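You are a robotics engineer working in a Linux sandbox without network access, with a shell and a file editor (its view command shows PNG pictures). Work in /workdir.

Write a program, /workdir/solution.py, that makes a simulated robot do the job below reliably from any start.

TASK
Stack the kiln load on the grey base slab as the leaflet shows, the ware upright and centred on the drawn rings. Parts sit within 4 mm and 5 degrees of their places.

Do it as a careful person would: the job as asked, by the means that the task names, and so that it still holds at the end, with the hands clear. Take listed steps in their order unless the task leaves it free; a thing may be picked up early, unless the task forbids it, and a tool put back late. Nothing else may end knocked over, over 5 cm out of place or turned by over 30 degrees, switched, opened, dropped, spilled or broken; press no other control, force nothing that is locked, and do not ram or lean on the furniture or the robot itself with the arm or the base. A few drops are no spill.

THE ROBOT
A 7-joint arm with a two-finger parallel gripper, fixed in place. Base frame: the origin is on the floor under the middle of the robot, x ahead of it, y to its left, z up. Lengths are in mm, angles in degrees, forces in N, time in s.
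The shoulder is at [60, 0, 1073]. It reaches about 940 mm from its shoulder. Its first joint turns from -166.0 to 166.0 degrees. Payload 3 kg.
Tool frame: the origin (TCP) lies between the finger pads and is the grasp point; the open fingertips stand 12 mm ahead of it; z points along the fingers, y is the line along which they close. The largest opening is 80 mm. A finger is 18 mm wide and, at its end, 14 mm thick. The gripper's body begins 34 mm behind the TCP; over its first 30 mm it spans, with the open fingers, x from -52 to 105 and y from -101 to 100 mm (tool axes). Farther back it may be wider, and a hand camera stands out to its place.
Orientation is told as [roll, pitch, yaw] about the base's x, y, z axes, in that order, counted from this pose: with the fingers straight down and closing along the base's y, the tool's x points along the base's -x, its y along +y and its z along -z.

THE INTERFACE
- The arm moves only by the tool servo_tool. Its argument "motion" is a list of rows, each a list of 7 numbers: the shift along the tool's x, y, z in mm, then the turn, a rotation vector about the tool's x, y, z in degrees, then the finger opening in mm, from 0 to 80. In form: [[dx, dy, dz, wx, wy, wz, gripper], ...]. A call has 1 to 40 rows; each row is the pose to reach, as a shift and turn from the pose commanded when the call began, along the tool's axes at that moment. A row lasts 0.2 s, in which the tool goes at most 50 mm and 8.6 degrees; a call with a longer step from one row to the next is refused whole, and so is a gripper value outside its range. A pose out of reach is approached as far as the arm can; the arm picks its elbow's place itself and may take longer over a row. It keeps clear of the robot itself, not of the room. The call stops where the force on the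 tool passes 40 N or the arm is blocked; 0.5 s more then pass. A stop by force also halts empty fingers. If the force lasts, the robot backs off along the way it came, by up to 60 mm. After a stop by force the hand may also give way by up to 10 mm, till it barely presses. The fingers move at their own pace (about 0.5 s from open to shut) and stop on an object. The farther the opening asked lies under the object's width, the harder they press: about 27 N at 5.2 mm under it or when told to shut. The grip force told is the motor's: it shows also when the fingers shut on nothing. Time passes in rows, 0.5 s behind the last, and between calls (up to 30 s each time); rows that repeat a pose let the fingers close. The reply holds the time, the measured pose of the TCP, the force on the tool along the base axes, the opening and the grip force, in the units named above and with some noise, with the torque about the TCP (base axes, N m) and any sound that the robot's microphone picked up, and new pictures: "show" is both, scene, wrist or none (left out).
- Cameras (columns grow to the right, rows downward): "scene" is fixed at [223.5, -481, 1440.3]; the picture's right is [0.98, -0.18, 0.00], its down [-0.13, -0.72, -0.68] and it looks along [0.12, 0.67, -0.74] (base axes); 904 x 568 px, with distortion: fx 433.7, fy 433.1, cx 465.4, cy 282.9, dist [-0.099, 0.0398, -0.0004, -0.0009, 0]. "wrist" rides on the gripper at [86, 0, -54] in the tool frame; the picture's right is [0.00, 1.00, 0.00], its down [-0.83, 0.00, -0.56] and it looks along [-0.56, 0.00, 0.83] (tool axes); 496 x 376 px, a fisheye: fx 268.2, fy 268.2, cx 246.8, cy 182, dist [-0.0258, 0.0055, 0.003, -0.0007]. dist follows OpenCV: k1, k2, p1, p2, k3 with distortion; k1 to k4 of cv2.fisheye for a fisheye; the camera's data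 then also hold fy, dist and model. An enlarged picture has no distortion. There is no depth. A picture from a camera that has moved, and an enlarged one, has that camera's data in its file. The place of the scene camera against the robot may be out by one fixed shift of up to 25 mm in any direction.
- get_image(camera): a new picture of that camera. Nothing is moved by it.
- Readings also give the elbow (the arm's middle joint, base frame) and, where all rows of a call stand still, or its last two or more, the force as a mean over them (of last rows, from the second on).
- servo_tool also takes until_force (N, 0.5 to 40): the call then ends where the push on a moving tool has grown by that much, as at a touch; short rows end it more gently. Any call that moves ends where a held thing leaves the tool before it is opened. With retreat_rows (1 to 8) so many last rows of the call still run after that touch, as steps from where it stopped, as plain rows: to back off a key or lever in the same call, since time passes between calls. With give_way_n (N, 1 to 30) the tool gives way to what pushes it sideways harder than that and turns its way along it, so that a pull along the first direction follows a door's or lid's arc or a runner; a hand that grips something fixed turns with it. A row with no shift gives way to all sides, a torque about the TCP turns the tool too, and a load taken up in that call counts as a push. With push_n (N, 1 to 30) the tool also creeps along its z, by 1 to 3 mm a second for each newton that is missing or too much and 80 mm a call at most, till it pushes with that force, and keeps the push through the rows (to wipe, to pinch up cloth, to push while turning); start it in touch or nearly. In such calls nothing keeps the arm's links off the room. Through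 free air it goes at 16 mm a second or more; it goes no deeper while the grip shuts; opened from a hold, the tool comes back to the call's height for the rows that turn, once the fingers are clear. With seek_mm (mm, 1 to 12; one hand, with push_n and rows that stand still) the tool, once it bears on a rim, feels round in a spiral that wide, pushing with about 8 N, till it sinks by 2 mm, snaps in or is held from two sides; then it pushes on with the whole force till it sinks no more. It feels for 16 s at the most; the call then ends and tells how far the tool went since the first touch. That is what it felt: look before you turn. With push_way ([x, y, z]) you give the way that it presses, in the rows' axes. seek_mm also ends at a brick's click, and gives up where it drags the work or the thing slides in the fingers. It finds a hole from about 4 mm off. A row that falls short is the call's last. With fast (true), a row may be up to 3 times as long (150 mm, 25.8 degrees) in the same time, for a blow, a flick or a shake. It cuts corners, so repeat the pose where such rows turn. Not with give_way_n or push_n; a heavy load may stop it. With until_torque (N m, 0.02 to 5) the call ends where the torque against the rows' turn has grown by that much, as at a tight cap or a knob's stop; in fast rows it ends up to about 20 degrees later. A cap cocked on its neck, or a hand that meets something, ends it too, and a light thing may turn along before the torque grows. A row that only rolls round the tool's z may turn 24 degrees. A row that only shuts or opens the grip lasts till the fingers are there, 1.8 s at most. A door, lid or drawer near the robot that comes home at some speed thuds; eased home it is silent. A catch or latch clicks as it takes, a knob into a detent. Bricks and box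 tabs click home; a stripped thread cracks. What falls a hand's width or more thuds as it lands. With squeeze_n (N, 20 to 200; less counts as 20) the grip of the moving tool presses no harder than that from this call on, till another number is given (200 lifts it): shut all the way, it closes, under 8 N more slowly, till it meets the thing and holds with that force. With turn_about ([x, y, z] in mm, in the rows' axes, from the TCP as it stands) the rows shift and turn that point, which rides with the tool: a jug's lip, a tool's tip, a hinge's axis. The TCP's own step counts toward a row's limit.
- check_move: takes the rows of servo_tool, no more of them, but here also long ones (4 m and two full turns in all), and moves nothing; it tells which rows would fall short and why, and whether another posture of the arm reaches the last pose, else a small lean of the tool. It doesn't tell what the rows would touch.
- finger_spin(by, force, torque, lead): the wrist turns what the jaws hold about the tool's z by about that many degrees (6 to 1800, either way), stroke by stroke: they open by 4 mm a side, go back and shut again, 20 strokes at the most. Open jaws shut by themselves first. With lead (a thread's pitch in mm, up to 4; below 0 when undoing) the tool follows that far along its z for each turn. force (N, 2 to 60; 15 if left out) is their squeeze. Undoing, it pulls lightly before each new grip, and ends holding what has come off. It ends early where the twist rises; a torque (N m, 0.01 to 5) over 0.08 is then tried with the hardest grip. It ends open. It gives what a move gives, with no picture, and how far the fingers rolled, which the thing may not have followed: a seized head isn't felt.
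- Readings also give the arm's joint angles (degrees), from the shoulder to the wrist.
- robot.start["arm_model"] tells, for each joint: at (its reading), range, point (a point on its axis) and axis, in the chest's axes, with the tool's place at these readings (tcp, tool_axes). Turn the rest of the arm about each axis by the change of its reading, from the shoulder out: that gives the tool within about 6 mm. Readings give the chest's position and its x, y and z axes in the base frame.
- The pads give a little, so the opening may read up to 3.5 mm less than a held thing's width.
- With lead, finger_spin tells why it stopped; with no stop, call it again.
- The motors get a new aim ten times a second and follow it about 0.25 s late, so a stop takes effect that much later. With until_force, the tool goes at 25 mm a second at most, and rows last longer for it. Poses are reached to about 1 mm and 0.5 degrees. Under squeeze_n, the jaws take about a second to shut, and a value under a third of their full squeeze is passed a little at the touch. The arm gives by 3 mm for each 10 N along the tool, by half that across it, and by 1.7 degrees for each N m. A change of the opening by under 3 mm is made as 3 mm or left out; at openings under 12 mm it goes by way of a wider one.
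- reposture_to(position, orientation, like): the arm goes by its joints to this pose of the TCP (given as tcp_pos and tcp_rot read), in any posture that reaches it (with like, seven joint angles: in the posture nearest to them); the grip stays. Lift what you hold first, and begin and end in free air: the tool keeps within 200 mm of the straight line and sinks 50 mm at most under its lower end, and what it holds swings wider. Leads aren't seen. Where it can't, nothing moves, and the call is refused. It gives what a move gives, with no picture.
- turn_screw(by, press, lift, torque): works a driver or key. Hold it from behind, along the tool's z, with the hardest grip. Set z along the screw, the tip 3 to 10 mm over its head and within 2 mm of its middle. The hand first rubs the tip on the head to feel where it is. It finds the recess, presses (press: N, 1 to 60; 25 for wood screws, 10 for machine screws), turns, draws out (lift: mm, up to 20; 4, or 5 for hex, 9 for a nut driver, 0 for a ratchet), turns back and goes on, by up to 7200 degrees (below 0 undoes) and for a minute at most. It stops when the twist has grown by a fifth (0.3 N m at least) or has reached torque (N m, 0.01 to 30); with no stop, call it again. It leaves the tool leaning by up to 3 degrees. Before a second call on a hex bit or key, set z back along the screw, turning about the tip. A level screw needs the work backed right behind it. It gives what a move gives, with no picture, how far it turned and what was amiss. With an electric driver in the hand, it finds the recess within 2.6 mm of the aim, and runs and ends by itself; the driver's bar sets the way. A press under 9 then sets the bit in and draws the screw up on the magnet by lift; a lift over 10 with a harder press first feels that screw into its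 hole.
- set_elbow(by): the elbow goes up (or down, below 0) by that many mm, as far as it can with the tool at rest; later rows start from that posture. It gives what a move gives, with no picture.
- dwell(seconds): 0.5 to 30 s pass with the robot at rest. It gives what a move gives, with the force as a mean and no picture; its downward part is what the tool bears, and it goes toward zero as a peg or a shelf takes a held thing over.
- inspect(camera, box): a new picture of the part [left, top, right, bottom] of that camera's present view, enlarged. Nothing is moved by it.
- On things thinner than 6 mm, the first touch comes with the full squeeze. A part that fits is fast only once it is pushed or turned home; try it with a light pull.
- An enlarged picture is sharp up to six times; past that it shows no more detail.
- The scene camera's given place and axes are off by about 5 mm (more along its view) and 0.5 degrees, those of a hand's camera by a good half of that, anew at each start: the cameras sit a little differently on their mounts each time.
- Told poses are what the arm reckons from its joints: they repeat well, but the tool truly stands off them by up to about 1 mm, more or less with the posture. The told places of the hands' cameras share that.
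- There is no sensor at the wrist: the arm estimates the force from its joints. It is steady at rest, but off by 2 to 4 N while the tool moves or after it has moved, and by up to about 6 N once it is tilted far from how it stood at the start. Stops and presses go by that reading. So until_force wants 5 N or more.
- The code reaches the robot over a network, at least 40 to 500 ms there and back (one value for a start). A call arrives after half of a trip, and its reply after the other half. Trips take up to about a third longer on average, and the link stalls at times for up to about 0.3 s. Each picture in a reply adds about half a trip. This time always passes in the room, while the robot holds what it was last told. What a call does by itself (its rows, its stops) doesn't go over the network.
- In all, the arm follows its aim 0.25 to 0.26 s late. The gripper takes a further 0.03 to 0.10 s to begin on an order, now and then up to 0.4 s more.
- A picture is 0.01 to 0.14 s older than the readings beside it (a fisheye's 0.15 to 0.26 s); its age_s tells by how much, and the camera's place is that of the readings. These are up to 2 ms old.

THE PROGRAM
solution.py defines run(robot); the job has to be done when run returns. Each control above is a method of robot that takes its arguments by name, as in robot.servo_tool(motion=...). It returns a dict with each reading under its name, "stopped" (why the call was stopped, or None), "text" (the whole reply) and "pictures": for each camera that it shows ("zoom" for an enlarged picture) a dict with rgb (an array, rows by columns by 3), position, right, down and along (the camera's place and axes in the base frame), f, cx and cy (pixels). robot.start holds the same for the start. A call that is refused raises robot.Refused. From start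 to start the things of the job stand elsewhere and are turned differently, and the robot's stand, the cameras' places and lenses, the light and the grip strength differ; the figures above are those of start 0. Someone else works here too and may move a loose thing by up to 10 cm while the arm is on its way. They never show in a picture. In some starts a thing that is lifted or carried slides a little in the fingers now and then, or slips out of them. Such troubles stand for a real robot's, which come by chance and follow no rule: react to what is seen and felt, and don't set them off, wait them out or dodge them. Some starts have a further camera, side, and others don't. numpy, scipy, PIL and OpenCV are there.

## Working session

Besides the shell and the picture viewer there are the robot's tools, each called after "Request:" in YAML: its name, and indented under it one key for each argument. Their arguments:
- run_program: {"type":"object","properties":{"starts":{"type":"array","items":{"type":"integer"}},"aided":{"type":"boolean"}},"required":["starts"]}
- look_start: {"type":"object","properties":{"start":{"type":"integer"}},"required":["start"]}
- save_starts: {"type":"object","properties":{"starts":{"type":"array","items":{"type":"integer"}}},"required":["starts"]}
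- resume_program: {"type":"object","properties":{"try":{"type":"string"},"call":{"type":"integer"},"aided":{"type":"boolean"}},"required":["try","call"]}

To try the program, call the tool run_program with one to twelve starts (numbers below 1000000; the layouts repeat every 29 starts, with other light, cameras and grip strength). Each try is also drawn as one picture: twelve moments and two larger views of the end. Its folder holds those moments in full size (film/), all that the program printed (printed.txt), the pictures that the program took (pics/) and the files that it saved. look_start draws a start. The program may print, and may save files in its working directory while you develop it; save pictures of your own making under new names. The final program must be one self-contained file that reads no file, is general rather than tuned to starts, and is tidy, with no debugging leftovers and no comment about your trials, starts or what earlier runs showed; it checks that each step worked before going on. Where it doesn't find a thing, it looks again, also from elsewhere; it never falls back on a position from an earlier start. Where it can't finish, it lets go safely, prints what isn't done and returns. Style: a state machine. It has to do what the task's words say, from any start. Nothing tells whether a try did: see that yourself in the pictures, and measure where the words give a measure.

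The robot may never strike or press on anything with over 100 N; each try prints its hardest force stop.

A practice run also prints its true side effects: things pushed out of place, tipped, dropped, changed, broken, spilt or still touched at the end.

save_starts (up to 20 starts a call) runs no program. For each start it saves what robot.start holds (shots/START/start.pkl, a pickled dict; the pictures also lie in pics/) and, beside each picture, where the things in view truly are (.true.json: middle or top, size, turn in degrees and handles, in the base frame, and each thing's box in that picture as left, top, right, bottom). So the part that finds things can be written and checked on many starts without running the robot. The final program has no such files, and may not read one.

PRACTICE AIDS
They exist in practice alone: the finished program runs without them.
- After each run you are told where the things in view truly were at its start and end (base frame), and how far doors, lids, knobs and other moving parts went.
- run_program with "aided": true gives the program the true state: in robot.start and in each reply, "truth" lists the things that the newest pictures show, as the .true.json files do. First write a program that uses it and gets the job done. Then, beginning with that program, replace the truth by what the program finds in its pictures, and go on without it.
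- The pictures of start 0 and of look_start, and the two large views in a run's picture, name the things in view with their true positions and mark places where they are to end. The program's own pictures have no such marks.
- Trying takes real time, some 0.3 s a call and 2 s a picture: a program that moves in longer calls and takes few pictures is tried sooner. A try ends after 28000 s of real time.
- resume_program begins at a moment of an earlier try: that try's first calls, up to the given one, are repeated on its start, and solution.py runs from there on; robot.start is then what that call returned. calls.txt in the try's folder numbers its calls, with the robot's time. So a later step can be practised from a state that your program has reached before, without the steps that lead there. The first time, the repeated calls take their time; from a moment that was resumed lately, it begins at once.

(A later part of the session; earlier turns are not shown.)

View /workdir/dev/a.jpg

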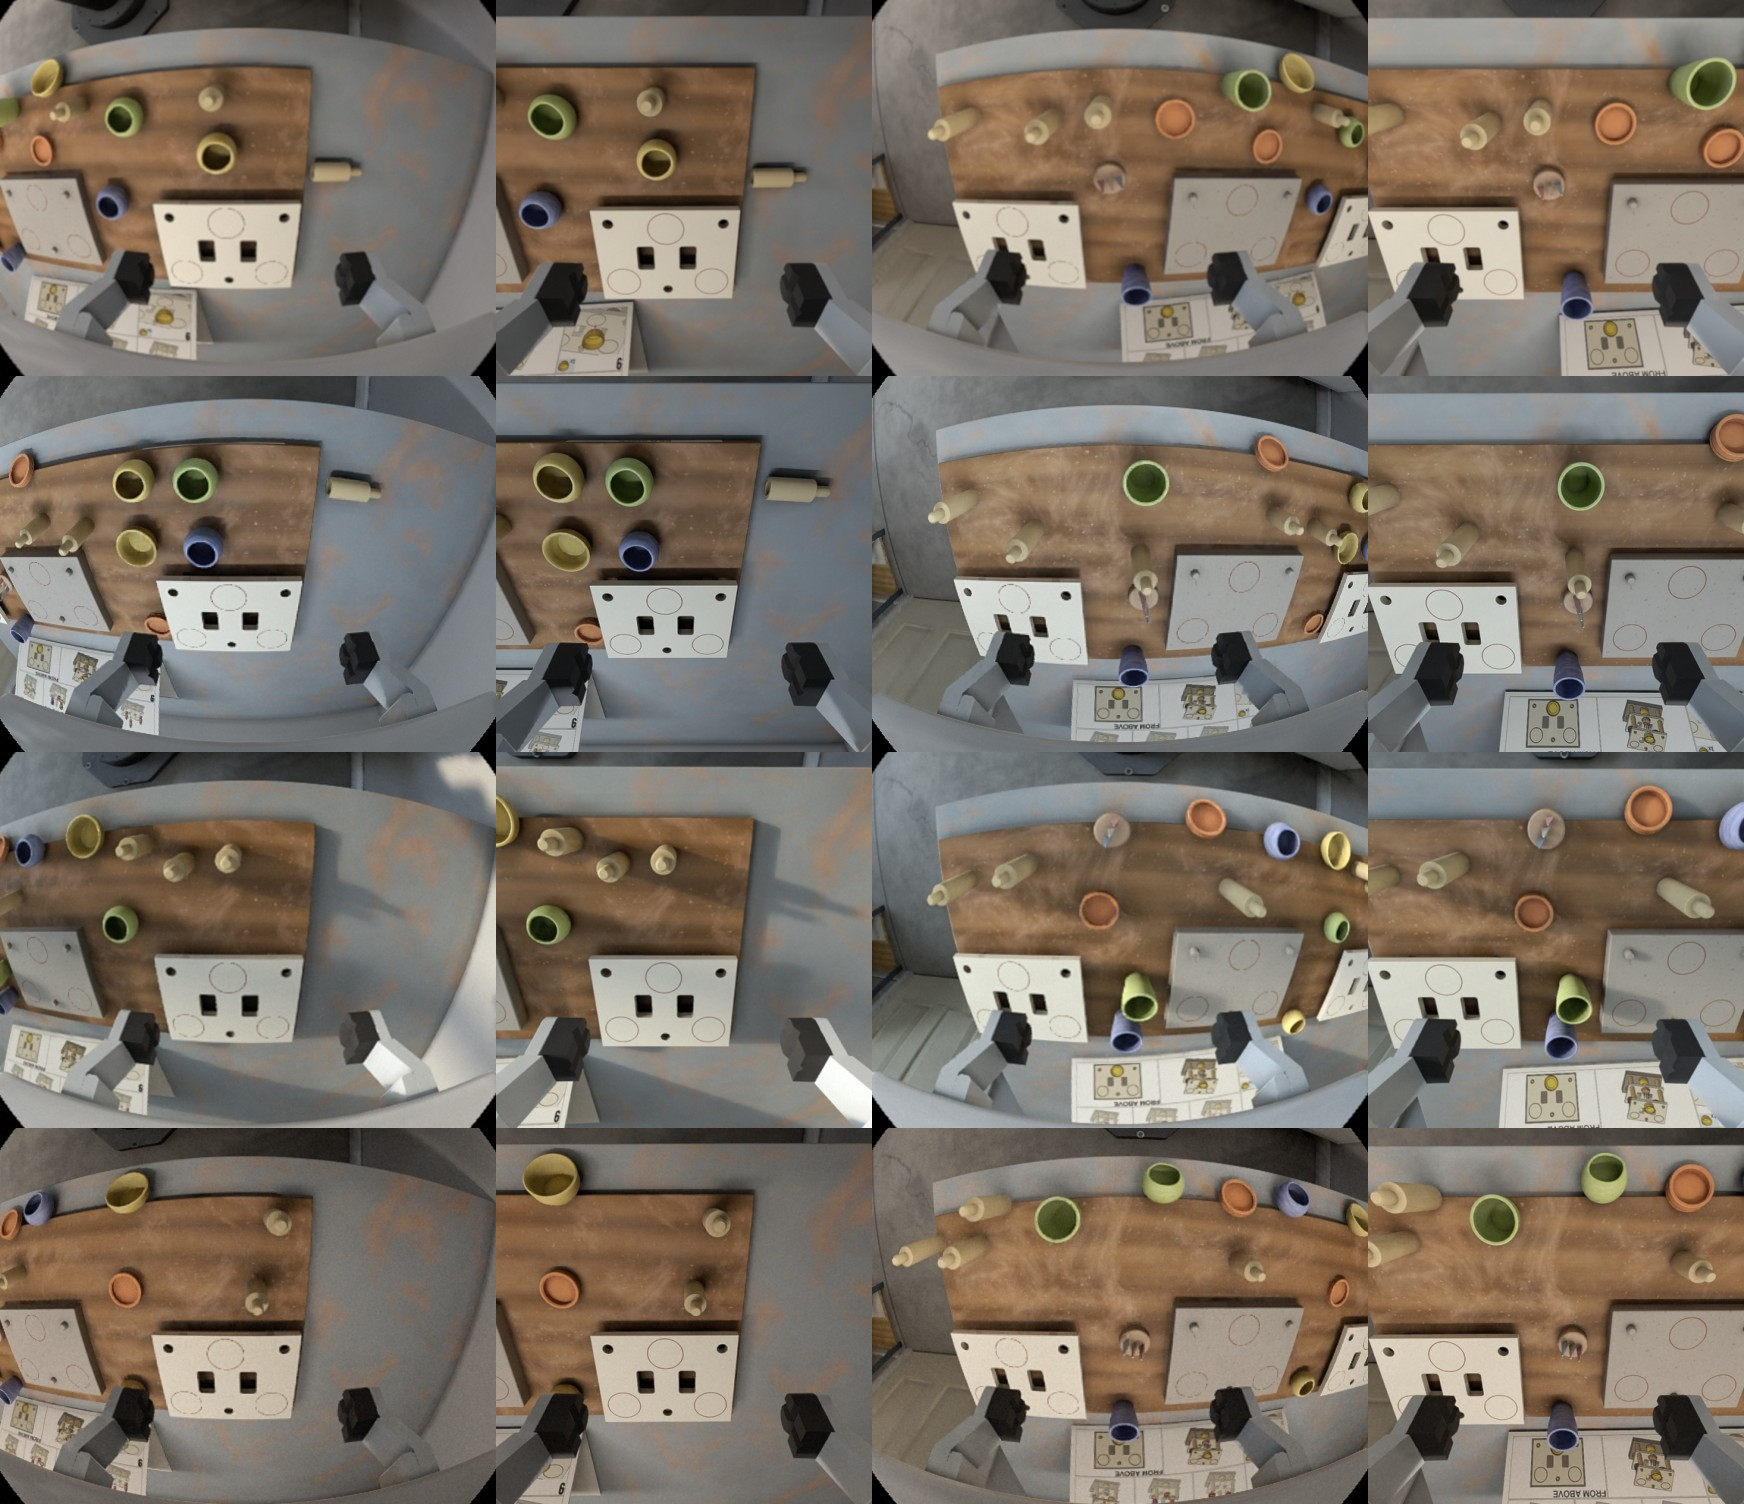

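```bash
cd /workdir && ls -la . src dev && cat src/a_geometry.py src/b_parts.py
```

```text
.:
total 76
drwxr-xr-x  8 agent agent  4096 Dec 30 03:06 .
drwxr-xr-x 22 root  root   4096 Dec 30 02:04 ..
drwxr-xr-x  2 agent agent  4096 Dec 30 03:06 dev
drwxr-xr-x  2 agent agent  4096 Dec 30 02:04 pics
drwxr-xr-x 19 agent agent  4096 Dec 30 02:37 runs
drwxr-xr-x 31 agent agent  4096 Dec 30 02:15 shots
-rw-r--r--  1 agent agent 37792 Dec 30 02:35 solution.py
drwxr-xr-x  2 agent agent  4096 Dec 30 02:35 src
drwxr-xr-x  3 agent agent  4096 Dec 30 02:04 start0

dev:
total 37924
drwxr-xr-x 2 agent agent     4096 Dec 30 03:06 .
drwxr-xr-x 8 agent agent     4096 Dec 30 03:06 ..
-rw-r--r-- 1 agent agent   479634 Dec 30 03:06 a.jpg
-rw-r--r-- 1 agent agent   147440 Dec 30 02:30 b.jpg
-rw-r--r-- 1 agent agent     2589 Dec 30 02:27 cal0.py
-rw-r--r-- 1 agent agent      687 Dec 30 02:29 cal1.py
-rw-r--r-- 1 agent agent     1836 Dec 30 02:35 collect.py
-rw-r--r-- 1 agent agent     4224 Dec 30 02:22 lib0.py
-rw-r--r-- 1 agent agent 34027873 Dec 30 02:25 log23.pkl
-rw-r--r-- 1 agent agent   859055 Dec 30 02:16 m0.jpg
-rw-r--r-- 1 agent agent   864391 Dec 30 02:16 m12.jpg
-rw-r--r-- 1 agent agent   862979 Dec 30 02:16 m18.jpg
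-rw-r--r-- 1 agent agent   670995 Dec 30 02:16 m24.jpg
-rw-r--r-- 1 agent agent   858738 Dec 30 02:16 m6.jpg
-rw-r--r-- 1 agent agent     4857 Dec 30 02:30 meas.py
-rw-r--r-- 1 agent agent      768 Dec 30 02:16 mont.py
-rw-r--r-- 1 agent agent      975 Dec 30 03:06 off.py
-rw-r--r-- 1 agent agent     3065 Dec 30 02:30 tri.py

src:
total 52
drwxr-xr-x 2 agent agent  4096 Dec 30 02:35 .
drwxr-xr-x 8 agent agent  4096 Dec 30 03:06 ..
-rw-r--r-- 1 agent agent  2524 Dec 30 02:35 a_geometry.py
-rw-r--r-- 1 agent agent 10829 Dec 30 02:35 b_parts.py
-rw-r--r-- 1 agent agent 11021 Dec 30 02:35 c_vision.py
-rw-r--r-- 1 agent agent  6344 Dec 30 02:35 e_arm.py
-rw-r--r-- 1 agent agent  5238 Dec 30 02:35 f_room.py
import itertools

import cv2
import numpy as np
from scipy import ndimage
from scipy.optimize import least_squares
from scipy.spatial.transform import Rotation

# ---------------------------------------------------------------- geometry
# Poses are 4x4 matrices, lengths are mm, angles are degrees.

UP = np.array([0.0, 0.0, 1.0])
inv = np.linalg.inv
norm = np.linalg.norm


def shift(x=0.0, y=0.0, z=0.0):
    pose = np.eye(4)
    pose[:3, 3] = x, y, z
    return pose


def turn(x=0.0, y=0.0, z=0.0):
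    """The pose of a rotation vector."""
    pose = np.eye(4)
    pose[:3, :3] = Rotation.from_rotvec([x, y, z], degrees=True).as_matrix()
    return pose


def turn_vector(pose):
    return Rotation.from_matrix(pose[..., :3, :3]).as_rotvec(degrees=True)


def apply(pose, points):
    return np.asarray(points) @ np.swapaxes(pose[..., :3, :3], -1, -2) + pose[..., None, :3, 3]


def spot(pose, point):
    return pose[..., :3, :3] @ np.asarray(point, float) + pose[..., :3, 3]


def unit(vectors):
    return vectors / np.maximum(norm(vectors, axis=-1, keepdims=True), 1e-9)


def angle(a, b):
    return np.degrees(np.arccos(np.clip(np.sum(unit(a) * unit(b), -1), -1, 1)))


def wrap(degrees):
    return (degrees + 180) % 360 - 180


def heading(pose):
    return np.degrees(np.arctan2(pose[1, 0], pose[0, 0]))


def tilt(pose):
    return angle(pose[..., :3, 2], UP)


def swing(a, b):
    """The shortest rotation vector that takes direction a to direction b."""
    return unit(np.cross(a, b)) * angle(a, b)


def nudged(pose, step, about):
    """The pose, turned by step[3:] about a point and shifted by step[:3]."""
    return shift(*(about + step[:3])) @ turn(*step[3:]) @ shift(*-about) @ pose


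def grid(*axes):
    return np.stack(np.meshgrid(*axes, indexing="ij"), -1).reshape(-1, len(axes)).astype(float)


def circle(x, y, z, radius, count):
    """Points of a level circle and their tangents."""
    a = np.arange(count) * 2 * np.pi / count
    radial = np.stack([np.cos(a), np.sin(a), 0 * a], 1)
    return radial * radius + [x, y, z], np.cross(UP, radial)


def line(start, end, spacing):
    """Points along a line, short of its ends, and their tangents."""
    start, end = np.array(start, float), np.array(end, float)
    count = max(1, int(round(norm(end - start) / spacing)))
    share = (np.arange(count)[:, None] + 0.5) / count
    return start + share * (end - start), np.tile(unit(end - start), (count, 1))


def joined(curves):
    return tuple(np.concatenate(part) for part in zip(*curves))


# ---------------------------------------------------------------- solids


class Block:
    """A box between two corners, or the upright cylinder within that box."""

    def __init__(self, low, high, frame=np.eye(4), cylinder=False):
        low, high = np.minimum(low, high), np.maximum(low, high)
        self.pose = frame @ shift(*(low + high) / 2)
        self.half = (high - low) / 2
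        self.cylinder = cylinder

    def at(self, pose):
        return Block(-self.half, self.half, pose @ self.pose, self.cylinder)

    def distance(self, points):
        """Signed distance of points from the surface."""
        local = (points - self.pose[:3, 3]) @ self.pose[:3, :3]
        x, y, z = (np.abs(local[..., k]) for k in range(3))
        if self.cylinder:
            x = np.hypot(x, y)
            y = np.full_like(x, -1e3)
        x, y, z = x - self.half[0], y - self.half[1], z - self.half[2]
        outside = np.sqrt(np.maximum(x, 0) ** 2 + np.maximum(y, 0) ** 2 + np.maximum(z, 0) ** 2)
        return outside + np.minimum(np.maximum(np.maximum(x, y), z), 0)

    def hides(self, eye, points):
        """Which of the points lie behind the block, seen from the eye."""
        start = spot(inv(self.pose), eye)
        ray = (points - eye) @ self.pose[:3, :3] + 1e-9
        a, b = (-self.half - start) / ray, (self.half - start) / ray
        enter, leave = np.minimum(a, b).max(1), np.maximum(a, b).min(1)
        if self.cylinder:
            speed = (ray[:, :2] ** 2).sum(1)
            nearest = -(ray[:, :2] @ start[:2]) / speed
            inside = nearest ** 2 - (start[:2] @ start[:2] - self.half[0] ** 2) / speed
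            span = np.sqrt(np.maximum(inside, 0))
            enter, leave = np.maximum(enter, nearest - span), np.minimum(leave, nearest + span)
        return (enter < leave) & (enter < 0.995) & (leave > 0)

    def edges(self, spacing):
        steps = [np.linspace(-h, h, int(np.ceil(2 * h / spacing)) + 1) for h in self.half]
        points = grid(*steps)
        return apply(self.pose, points[np.isclose(np.abs(points), self.half).sum(1) >= 2])


def cylinder(radius, low, high, x=0.0, y=0.0):
    return Block([x - radius, y - radius, low], [x + radius, y + radius, high], cylinder=True)


# ---------------------------------------------------------------- the parts


class Turned:
    """A round part. Its origin is the middle of its foot.

    profile: (radius, height) from the middle of the foot round the outside and back to the axis
    creases: the corners of the profile that show as lines
    holds:   (height of the tool on the axis, width between the pads), the best first
    bulk:    (radius, from, to) of the cylinders that enclose it
    """

    has_front = False

    def __init__(self, name, profile, creases, holds, bulk, fragile=True):
        self.name, self.creases, self.holds, self.fragile = name, creases, holds, fragile
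        self.profile = np.array(profile, float)
        self.along = unit(np.diff(self.profile, axis=0))
        self.outward = self.along[:, ::-1] * [1, -1]
        self.blocks = [cylinder(*each) for each in bulk]
        self.radius, self.height = self.profile[:, 0].max(), max(each[2] for each in bulk)
        self.middle = UP * self.height / 2
        self.section = np.zeros((1000, 320), np.uint8)
        cv2.fillPoly(self.section, [np.int32(self.profile * 10)], 1)
        self.section = cv2.erode(self.section, np.ones((7, 7)))
        outside = self.profile[1:self.profile[:, 1].argmax() + 1]
        rows = np.vstack([line(a, b, 6)[0] for a, b in zip(outside, outside[1:])] + [outside[[0, -1]]])
        self.skin = np.vstack([circle(0, 0, z, r, int(r * 0.7) + 4)[0] for r, z in rows])
        self.core = (self.skin - self.middle) * 0.7 + self.middle

    def lines(self, eye):
        """Points and tangents of the outline and of the creases that face the eye."""
        radial, tangents = circle(0, 0, 0, 1, 48)
        facing = (self.outward[:, :1] * (radial @ eye - self.profile[:-1, :1])
                  + self.outward[:, 1:] * (eye[2] - self.profile[:-1, 1:])) > 0
        curves = []
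        for k, (r, z) in enumerate(self.profile[1:-1], 1):
            shown = facing[k - 1] | facing[k] if k in self.creases else facing[k - 1] ^ facing[k]
            shown[1::2] &= r > 9
            curves.append((radial[shown] * r + UP * z, tangents[shown]))
        for (out, up), low, high in zip(self.outward, self.profile, self.profile[1:]):
            grazing = (out * low[0] + up * (low[1] - eye[2])) / max(out * norm(eye[:2]), 1e-9)
            if out > 0 and abs(grazing) < 1:
                for side in np.arctan2(eye[1], eye[0]) + np.arccos(grazing) * np.array([-1, 1]):
                    ray = np.array([np.cos(side), np.sin(side), 0])
                    curves.append(line(ray * low[0] + UP * low[1], ray * high[0] + UP * high[1], 2.5))
        return joined(curves)

    def contour(self, eye):
        """The lines that the part itself does not hide: points, tangents, and which are drawn."""
        points, tangents = self.lines(eye)
        rays = points[:, None] + unit(eye - points)[:, None] * np.arange(1.0, 60, 1.5)[:, None]
        r = np.clip(np.hypot(rays[..., 0], rays[..., 1]) * 10, 0, 319).astype(int)
        z = np.clip(rays[..., 2] * 10, 0, 999).astype(int)
        free = ~self.section[z, r].any(1)
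        return points[free], tangents[free], np.zeros(free.sum(), bool)


class ConePack(Turned):
    """A round pad with a pink, a white and a blue cone in a row along its x."""

    has_front = True
    FOOT = np.array([[-4.4, 2.6, 15], [0.5, -5.0, 15], [5.6, 2.6, 15]])
    TIP = np.array([[3.6, 0.3, 50], [4.7, -1.5, 50], [5.8, 0.3, 50]])
    ROW = np.array([[-11.0, 0, 0], [0, 0, 0], [11, 0, 0]])

    def __init__(self):
        super().__init__("cone pack", [(0, 0), (20.9, 0), (20.7, 12.4), (19, 15), (0, 15)], [],
                         [(20.5, 42), (22, 42)], [(21, 0, 15), (14, 15, 50)])
        self.ribs = joined([line(a + step, b + step, 5) for step in self.ROW
                            for a, b in zip(self.FOOT, self.TIP)])
        self.cones = [line(self.FOOT.mean(0) + step, self.TIP.mean(0) + step, 3)[0][1:-2]
                      for step in self.ROW]
        self.core = self.skin * [0.75, 0.75, 0.6] + UP * 3
        self.skin = np.vstack([self.skin, self.ribs[0], self.TIP.mean(0) + self.ROW])

    def lines(self, eye):
        return joined([super().lines(eye), self.ribs])


RINGS = {"left": (-63.0, 42.0), "right": (63.0, 42.0), "front": (0.0, -47.0)}
PEGS = {"back": (0.0, 56.0), "left": (-75.0, -56.0), "right": (75.0, -56.0)}
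RING_RADIUS = 23.55
PEG_HEIGHT = 10.0
SLOT_MIDDLES = np.array([[-29.0, 0, 0], [29.0, 0, 0]])


class Plate:
    """The slab or a shelf. Its origin is the middle of its top, x to the right, y to the back."""

    has_front = True
    fragile = False
    middle = np.zeros(3)

    def __init__(self, name, length, depth, thickness, slotted):
        self.name, self.thickness = name, thickness
        self.radius = np.hypot(length, depth) / 2
        self.blocks = [Block([-length / 2, -depth / 2, -thickness], [length / 2, depth / 2, 0])]
        self.skin = self.blocks[0].edges(12)
        self.core = grid([-60, -50, 0, 50, 60], [-12, -6, 6], [0])
        rings = [circle(x, y, 0, RING_RADIUS, 48) for x, y in RINGS.values()]
        cuts = self.rectangle(0, length, depth, 2) if slotted else []
        if slotted:
            cuts += [circle(x, y, 0, 7.3, 16) for x, y in PEGS.values()]
            cuts += [side for x in SLOT_MIDDLES[:, 0] for side in self.rectangle(x, 24, 40, 4)]
        self.points, self.tangents = joined(rings + cuts)
        self.drawn = np.arange(len(self.points)) < 48 * len(rings)

    @staticmethod
    def rectangle(x, length, depth, corner):
        a, b = length / 2, depth / 2
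        return ([line([x - a + corner, y, 0], [x + a - corner, y, 0], 5) for y in (-b, b)]
                + [line([x + side, corner - b, 0], [x + side, b - corner, 0], 5) for side in (-a, a)])

    def contour(self, eye):
        return self.points, self.tangents, self.drawn


def prop(name, body):
    return Turned(name, [(0, 0), (12.5, 0), (12.5, body - 1), (11.7, body - 0.2), (6, body - 0.2),
                         (6, body + 17.2), (4.1, body + 19.8), (0, body + 19.8)], [2, 6],
                  [(body - 8, 25), (body - 14, 25), (body + 16, 12)],
                  [(12.5, 0, body), (6, body, body + 20)], fragile=False)


SLAB = Plate("base slab", 200, 160, 22, slotted=False)
SHELF = Plate("shelf", 190, 150, 11, slotted=True)
SHORT_PROP = prop("short prop", 50)
TALL_PROP = prop("tall prop", 75)
POT = Turned("pot", [(0, 0), (13.5, 0), (18.4, 4), (22, 9), (23.7, 14), (24, 19), (23.3, 24), (21.5, 29),
                     (18.8, 33.3), (17.5, 34.2), (16.1, 33.5), (20, 20), (12, 5), (0, 5)], [10],
             [(21, 48), (23.5, 48)], [(23, 0, 34)])
SAUCER = Turned("saucer", [(0, 0), (22.6, 0), (24, 2), (24, 11.8), (22, 12.6), (19.5, 11.8), (19.5, 4),
                           (0, 4)], [3, 5, 6], [(14.5, 48), (16, 48), (17.5, 48)], [(24, 0, 13)])
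BEAKER = Turned("beaker", [(0, 0), (16.8, 0), (17.3, 4), (18.9, 18), (21.2, 32), (22.1, 46), (22.6, 57.5),
                           (19.6, 57.5), (14, 4), (0, 4)], [6, 7], [(50, 45), (54, 45)],
                [(19.5, 0, 25), (22.5, 25, 58)])
BOWL = Turned("bowl", [(0, 0), (17.4, 0), (21.8, 5), (25.3, 10), (26.8, 16), (27.7, 23.6), (25, 23.6),
                       (23, 13), (16, 4), (0, 4)], [5, 6], [(22, 55), (24, 55)], [(27.5, 0, 24)])
CONE_PACK = ConePack()


class Thing:
    """A part in the room: where it is, and whether it has been put in its place."""

    def __init__(self, shape, colour, pose):
        self.shape, self.colour, self.pose = shape, colour, pose
        self.placed = False

    @property
    def middle(self):
        return spot(self.pose, self.shape.middle)

    @property
    def blocks(self):
        return [block.at(self.pose) for block in self.shape.blocks]


# ---------------------------------------------------------------- the hand

CAMERA_MOUNT = shift(86, 0, -53.5) @ turn(y=-34.2) @ turn(z=90)
HAND_BODY = [Block(low, high) for low, high in (
    ([-21, -102, -50], [21, 102, -34]), ([-26, -103, -70], [26, 103, -50]),
    ([-32, -104, -125], [32, 104, -70]), ([-53, -17, -86], [-20, 17, -44]))]
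HAND_REST = [Block(low, high) for low, high in (
    ([72, -16, -90], [110, 16, -48]), ([25, -9, -105], [80, 9, -70]), ([-60, -60, -290], [60, 60, -125]))]


def fingers(opening):
    """The two pads first, then the shanks behind them."""
    steps = ((9, 0, 14, -6, 12), (10, 3, 21, -20, -6), (10.5, 6, 27, -34, -20))
    return [Block([-x, side * (opening / 2 + inner), back], [x, side * (opening / 2 + outer), front])
            for x, inner, outer, back, front in steps for side in (-1, 1)]
```

```bash
cd /workdir && cat src/c_vision.py
```

```text
# ---------------------------------------------------------------- pictures

# From log colours to lightness, redness and yellowness.
OPPONENT = np.array([[1 / 3, 1 / 3, 1 / 3], [1, -1, 0], [0.5, 0.5, -1]], np.float32)
EDGE_WEIGHTS = np.array([1, 2.2, 1.6], np.float32)
FAINT_EDGE = 0.022


def sample(image, pixels):
    flat = np.float32(pixels.reshape(-1, 2))
    padded = np.zeros((len(flat) // 1024 + 1, 1024, 2), np.float32)
    padded.reshape(-1, 2)[:len(flat)] = flat
    values = cv2.remap(image, padded, None, cv2.INTER_LINEAR, borderMode=cv2.BORDER_REPLICATE)
    return values.reshape(-1, *image.shape[2:])[:len(flat)].reshape(pixels.shape[:-1] + image.shape[2:])


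def project(lens, camera, points):
    """Pixels of points for a plain or a fisheye lens."""
    local = (points - camera[:3, 3]) @ camera[:3, :3]
    if lens.get("model") == "fisheye":
        off_axis = np.hypot(local[..., 0], local[..., 1]) + 1e-9
        theta = np.minimum(np.arctan2(off_axis, local[..., 2]), 1.6)
        scale = theta * np.polyval([*lens["dist"][::-1], 1], theta ** 2) / off_axis
    else:
        scale = 1 / np.maximum(local[..., 2], 1e-3)
    return local[..., :2] * scale[..., None] * [lens["f"], lens.get("fy", lens["f"])] + [lens["cx"], lens["cy"]]


class View:
    """A picture of the hand camera, with the pose and the opening of the hand that took it."""

    def __init__(self, picture, tool, opening, mount):
        self.lens = {key: value for key, value in picture.items() if key != "rgb"}
        self.tool, self.mount = tool, mount
        self.size = np.array(picture["rgb"].shape[1::-1])
        self.hand = [block.at(tool) for block in fingers(opening) + HAND_BODY[:1]]
        self.colours = cv2.GaussianBlur(np.log(picture["rgb"].astype(np.float32) + 10) @ OPPONENT.T, (0, 0), 0.8)
        dy, dx = np.gradient(self.colours * EDGE_WEIGHTS, axis=(0, 1))
        xx, yy, xy = (dx * dx).sum(2), (dy * dy).sum(2), (dx * dy).sum(2)
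        self.grain = np.dstack([xx - yy, 2 * xy]) / (xx + yy + FAINT_EDGE ** 2)[..., None]

    @property
    def eye(self):
        return spot(self.tool, self.mount[:3, 3])

    def project(self, points):
        return project(self.lens, self.tool @ self.mount, points)

    def pixels_per_mm(self, point):
        return self.lens["f"] / norm(point - self.eye)

    def sees(self, points, screens=()):
        pixels = self.project(points)
        seen = ((pixels > 3) & (pixels < self.size - 4)).all(1)
        if self.lens.get("model") == "fisheye":
            seen &= norm(pixels - self.size / 2, axis=1) < 0.55 * self.size[0]
        for block in (*self.hand, *screens):
            seen &= ~block.hides(self.eye, points)
        return seen

    def trace(self, shape, pose, screens=()):
        """The visible contour of a part: points, their pixels, normals in the picture, which are drawn."""
        points, tangents, drawn = shape.contour(spot(inv(pose), self.eye))
        points, tangents = apply(pose, points), tangents @ pose[:3, :3].T
        seen = self.sees(points, screens)
        points, tangents = points[seen], tangents[seen]
        pixels = self.project(points)
        along = unit(self.project(points + 0.1 * tangents) - pixels)
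        return points, pixels, along[:, ::-1] * [1, -1], drawn[seen]

    def nearest_edges(self, pixels, normals, drawn, reach):
        """How far along each normal an edge or a drawn line lies, and how clear it is (0 to 1)."""
        steps = np.arange(-np.ceil(reach) - 2.5, np.ceil(reach) + 2.6, 0.5)
        cut = sample(self.colours, pixels[:, None] + steps[:, None] * normals[:, None]) * EDGE_WEIGHTS
        edge = norm(cut[:, 6:-2] - cut[:, 2:-6], axis=2) / 2
        ridge = (cut[:, :-8] + cut[:, 8:] - 2 * cut[:, 4:-4]) @ [0.25, -0.15, 0]
        strength = np.where(drawn[:, None], np.maximum(ridge, 0), edge)
        steps = steps[4:-4]
        before, here, after = strength[:, :-2], strength[:, 1:-1], strength[:, 2:]
        merit = np.sqrt(here) * (here >= before) * (here > after) * np.exp(-0.5 * (steps[1:-1] / reach) ** 2)
        best = np.arange(len(pixels)), merit.argmax(1)
        before, here, after = before[best], here[best], after[best]
        fine = 0.25 * (before - after) / np.minimum(before - 2 * here + after, -1e-6)
        clear = (merit[best] > 0) * here ** 2 / (here ** 2 + FAINT_EDGE ** 2)
        return steps[1:-1][best[1]] + np.clip(fine, -0.25, 0.25), clear


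# ---------------------------------------------------------------- fitting models to pictures

# How far a fit may stray from its first guess: shifts, then turns.
FREE = (20, 20, 20, 20, 20, 20)
LEVEL = (20, 20, 0.5, 0.1, 0.1, 20)


def edge_match(shape, pose, views, offsets=np.zeros((1, 3)), screens=()):
    """How well the contour lies on edges (1 at best), for each offset of the pose."""
    total, count = np.zeros(len(offsets)), 0
    middle = spot(pose, shape.middle)
    for view in views:
        _, pixels, normals, _ = view.trace(shape, pose, screens)
        slide = view.project(middle + offsets) - view.project(middle)
        doubled = np.stack([normals[:, 0] ** 2 - normals[:, 1] ** 2, 2 * normals.prod(1)], 1)
        total += (sample(view.grain, pixels + slide[:, None]) * doubled).sum((1, 2))
        count += len(pixels)
    return total / max(count, 30)


def refine(shape, pose, views, reaches=(3, 2, 1.2, 0.8), spread=FREE, frame=np.eye(4), screens=()):
    """Pull the contour onto the edges that lie within each reach in turn; spread is in frame's axes."""
    axes = np.kron(np.eye(2), frame[:3, :3])
    stiffness = axes @ np.diag(1 / np.square(spread)) @ axes.T
    strayed = np.zeros(6)
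    for reach in reaches:
        middle = spot(pose, shape.middle)
        rows, gaps, weights = [], [], []
        for view in views:
            points, pixels, normals, drawn = view.trace(shape, pose, screens)
            scale = view.pixels_per_mm(middle)
            gap, clear = view.nearest_edges(pixels, normals, drawn, max(reach * scale, 1.5))
            slope = ((view.project(points[:, None] + 0.1 * np.eye(3)) - pixels[:, None])
                     * normals[:, None]).sum(2) * 10
            rows.append(np.hstack([slope, np.radians(np.cross(points - middle, slope))]) / scale)
            gaps.append(gap / scale)
            weights.append(clear * min(1.0, scale / 2) ** 2)
        rows, gaps, weights = np.vstack(rows), np.concatenate(gaps), np.concatenate(weights)
        step = np.zeros(6)
        for _ in range(4):
            trust = weights / (1 + ((gaps - rows @ step) / (0.45 * reach)) ** 2)
            step = np.linalg.solve(rows.T * trust @ rows + stiffness,
                                   rows.T * trust @ gaps - stiffness @ strayed)
        pose, strayed = nudged(pose, step, middle), strayed + step
    return pose


def ring_votes(view, height):
    """A plan of the level plane at this height that is bright at the middles of drawn rings."""
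    camera = view.tool @ view.mount
    ray = camera[:3, :3] @ [*(view.size / 2 - [view.lens["cx"], view.lens["cy"]]) / view.lens["f"], 1]
    corner = view.eye + ray * (height - view.eye[2]) / ray[2] - [340, 340, 0]
    cells = corner + grid(np.arange(0, 680, 1.5), np.arange(0, 680, 1.5), [0])
    side = int(np.sqrt(len(cells)))
    pixels = view.project(cells)
    plan = sample(view.colours, pixels).reshape(side, side, 3) @ np.float32([-1, 1.5, 0])
    ridges = np.clip(plan - cv2.medianBlur(plan, 5), -0.03, 0.06)
    ridges *= ((pixels > 0) & (pixels < view.size - 1)).all(1).reshape(side, side)
    radius = norm(grid(np.arange(-19, 20), np.arange(-19, 20)), axis=1).reshape(39, 39) * 1.5 - RING_RADIUS
    band, surround = np.exp(-0.5 * radius ** 2), np.exp(-0.5 * (radius / 2.5) ** 2)
    return cv2.filter2D(ridges, -1, np.float32(band / band.sum() - surround / surround.sum())), corner


def find_plates(view, heights):
    """The slab and the shelves in a view, by their three rings, as (shape, pose)."""
    pattern = np.array(list(RINGS.values()))
    guesses = []
    for height in heights:
        votes, corner = ring_votes(view, height)
        peaks = np.argwhere((votes == ndimage.maximum_filter(votes, 13)) & (votes > 0.002))
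        peaks = peaks[np.argsort(-votes[tuple(peaks.T)])[:14]]
        for picks in itertools.permutations(peaks, 3):
            rings = corner[:2] + 1.5 * np.array(picks)
            if abs(norm(rings[1] - rings[0]) - norm(pattern[1] - pattern[0])) < 4:
                pose = turn(z=np.degrees(np.arctan2(*(rings[1] - rings[0])[::-1])))
                pose[:3, 3] = *(rings - pattern @ pose[:2, :2].T).mean(0), height
                if np.abs(pattern @ pose[:2, :2].T + pose[:2, 3] - rings).max() < 3:
                    guesses.append((min(votes[tuple(pick)] for pick in picks), pose))
    plates = []
    for _, pose in sorted(guesses, key=lambda guess: -guess[0]):
        if all(norm(pose[:2, 3] - other[:2, 3]) > 100 for _, other in plates):
            pose = refine(SLAB, pose, [view], (3, 2, 1.5), (20, 20, 20, 0.1, 0.1, 20))
            if rings_seen(pose, [view]) > 0.4:
                slots, bridge = (sample(view.colours, view.project(apply(pose, points)))[:, 0]
                                 for points in (SLOT_MIDDLES, SLAB.core))
                plates.append((SHELF if slots.max() < np.median(bridge) - 0.3 else SLAB, pose))
    return plates


def rings_seen(pose, views, screens=()):
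    """The share of a plate's rings that shows where the pose puts it."""
    found = []
    for view in views:
        _, pixels, normals, drawn = view.trace(SLAB, pose, screens)
        near = max(0.8, 0.7 * view.pixels_per_mm(pose[:3, 3]))
        gap, clear = view.nearest_edges(pixels, normals, drawn, 3 * near)
        found += list((np.abs(gap) < near) & (clear > 0.15))
    return np.sum(found) / max(len(found), 40)


def calibrate(views, slab):
    """The slab's pose and the camera's mount that agree best with views from several sides."""
    slabs = [slab] * len(views)
    for reaches in ((5, 3, 2), (1.5, 0.8)):
        slabs = [refine(SLAB, pose, [view], reaches, (20, 20, 20, 0.3, 0.3, 20)) for pose, view in zip(slabs, views)]
    sights = []
    for pose, view in zip(slabs, views):
        if rings_seen(pose, [view]) > 0.4:
            points, pixels, normals, drawn = view.trace(SLAB, pose)
            gap, clear = view.nearest_edges(pixels, normals, drawn, 2)
            sights.append((view, apply(inv(pose), points), pixels + gap[:, None] * normals, normals * clear[:, None]))
    if len(sights) < 3:
        return None

    def unpack(x):
        return shift(*x[:3]) @ slab @ turn(z=x[3]), CAMERA_MOUNT @ shift(*x[4:7]) @ turn(*x[7:])

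    def misfit(x):
        pose, mount = unpack(x)
        gaps = [((project(view.lens, view.tool @ mount, apply(pose, points)) - pixels) * normals).sum(1)
                for view, points, pixels, normals in sights]
        return np.concatenate(gaps + [np.tile(x[4:] / [3, 3, 3, 0.5, 0.5, 0.5], 30)])

    return unpack(least_squares(misfit, np.zeros(10), loss="soft_l1").x)
```

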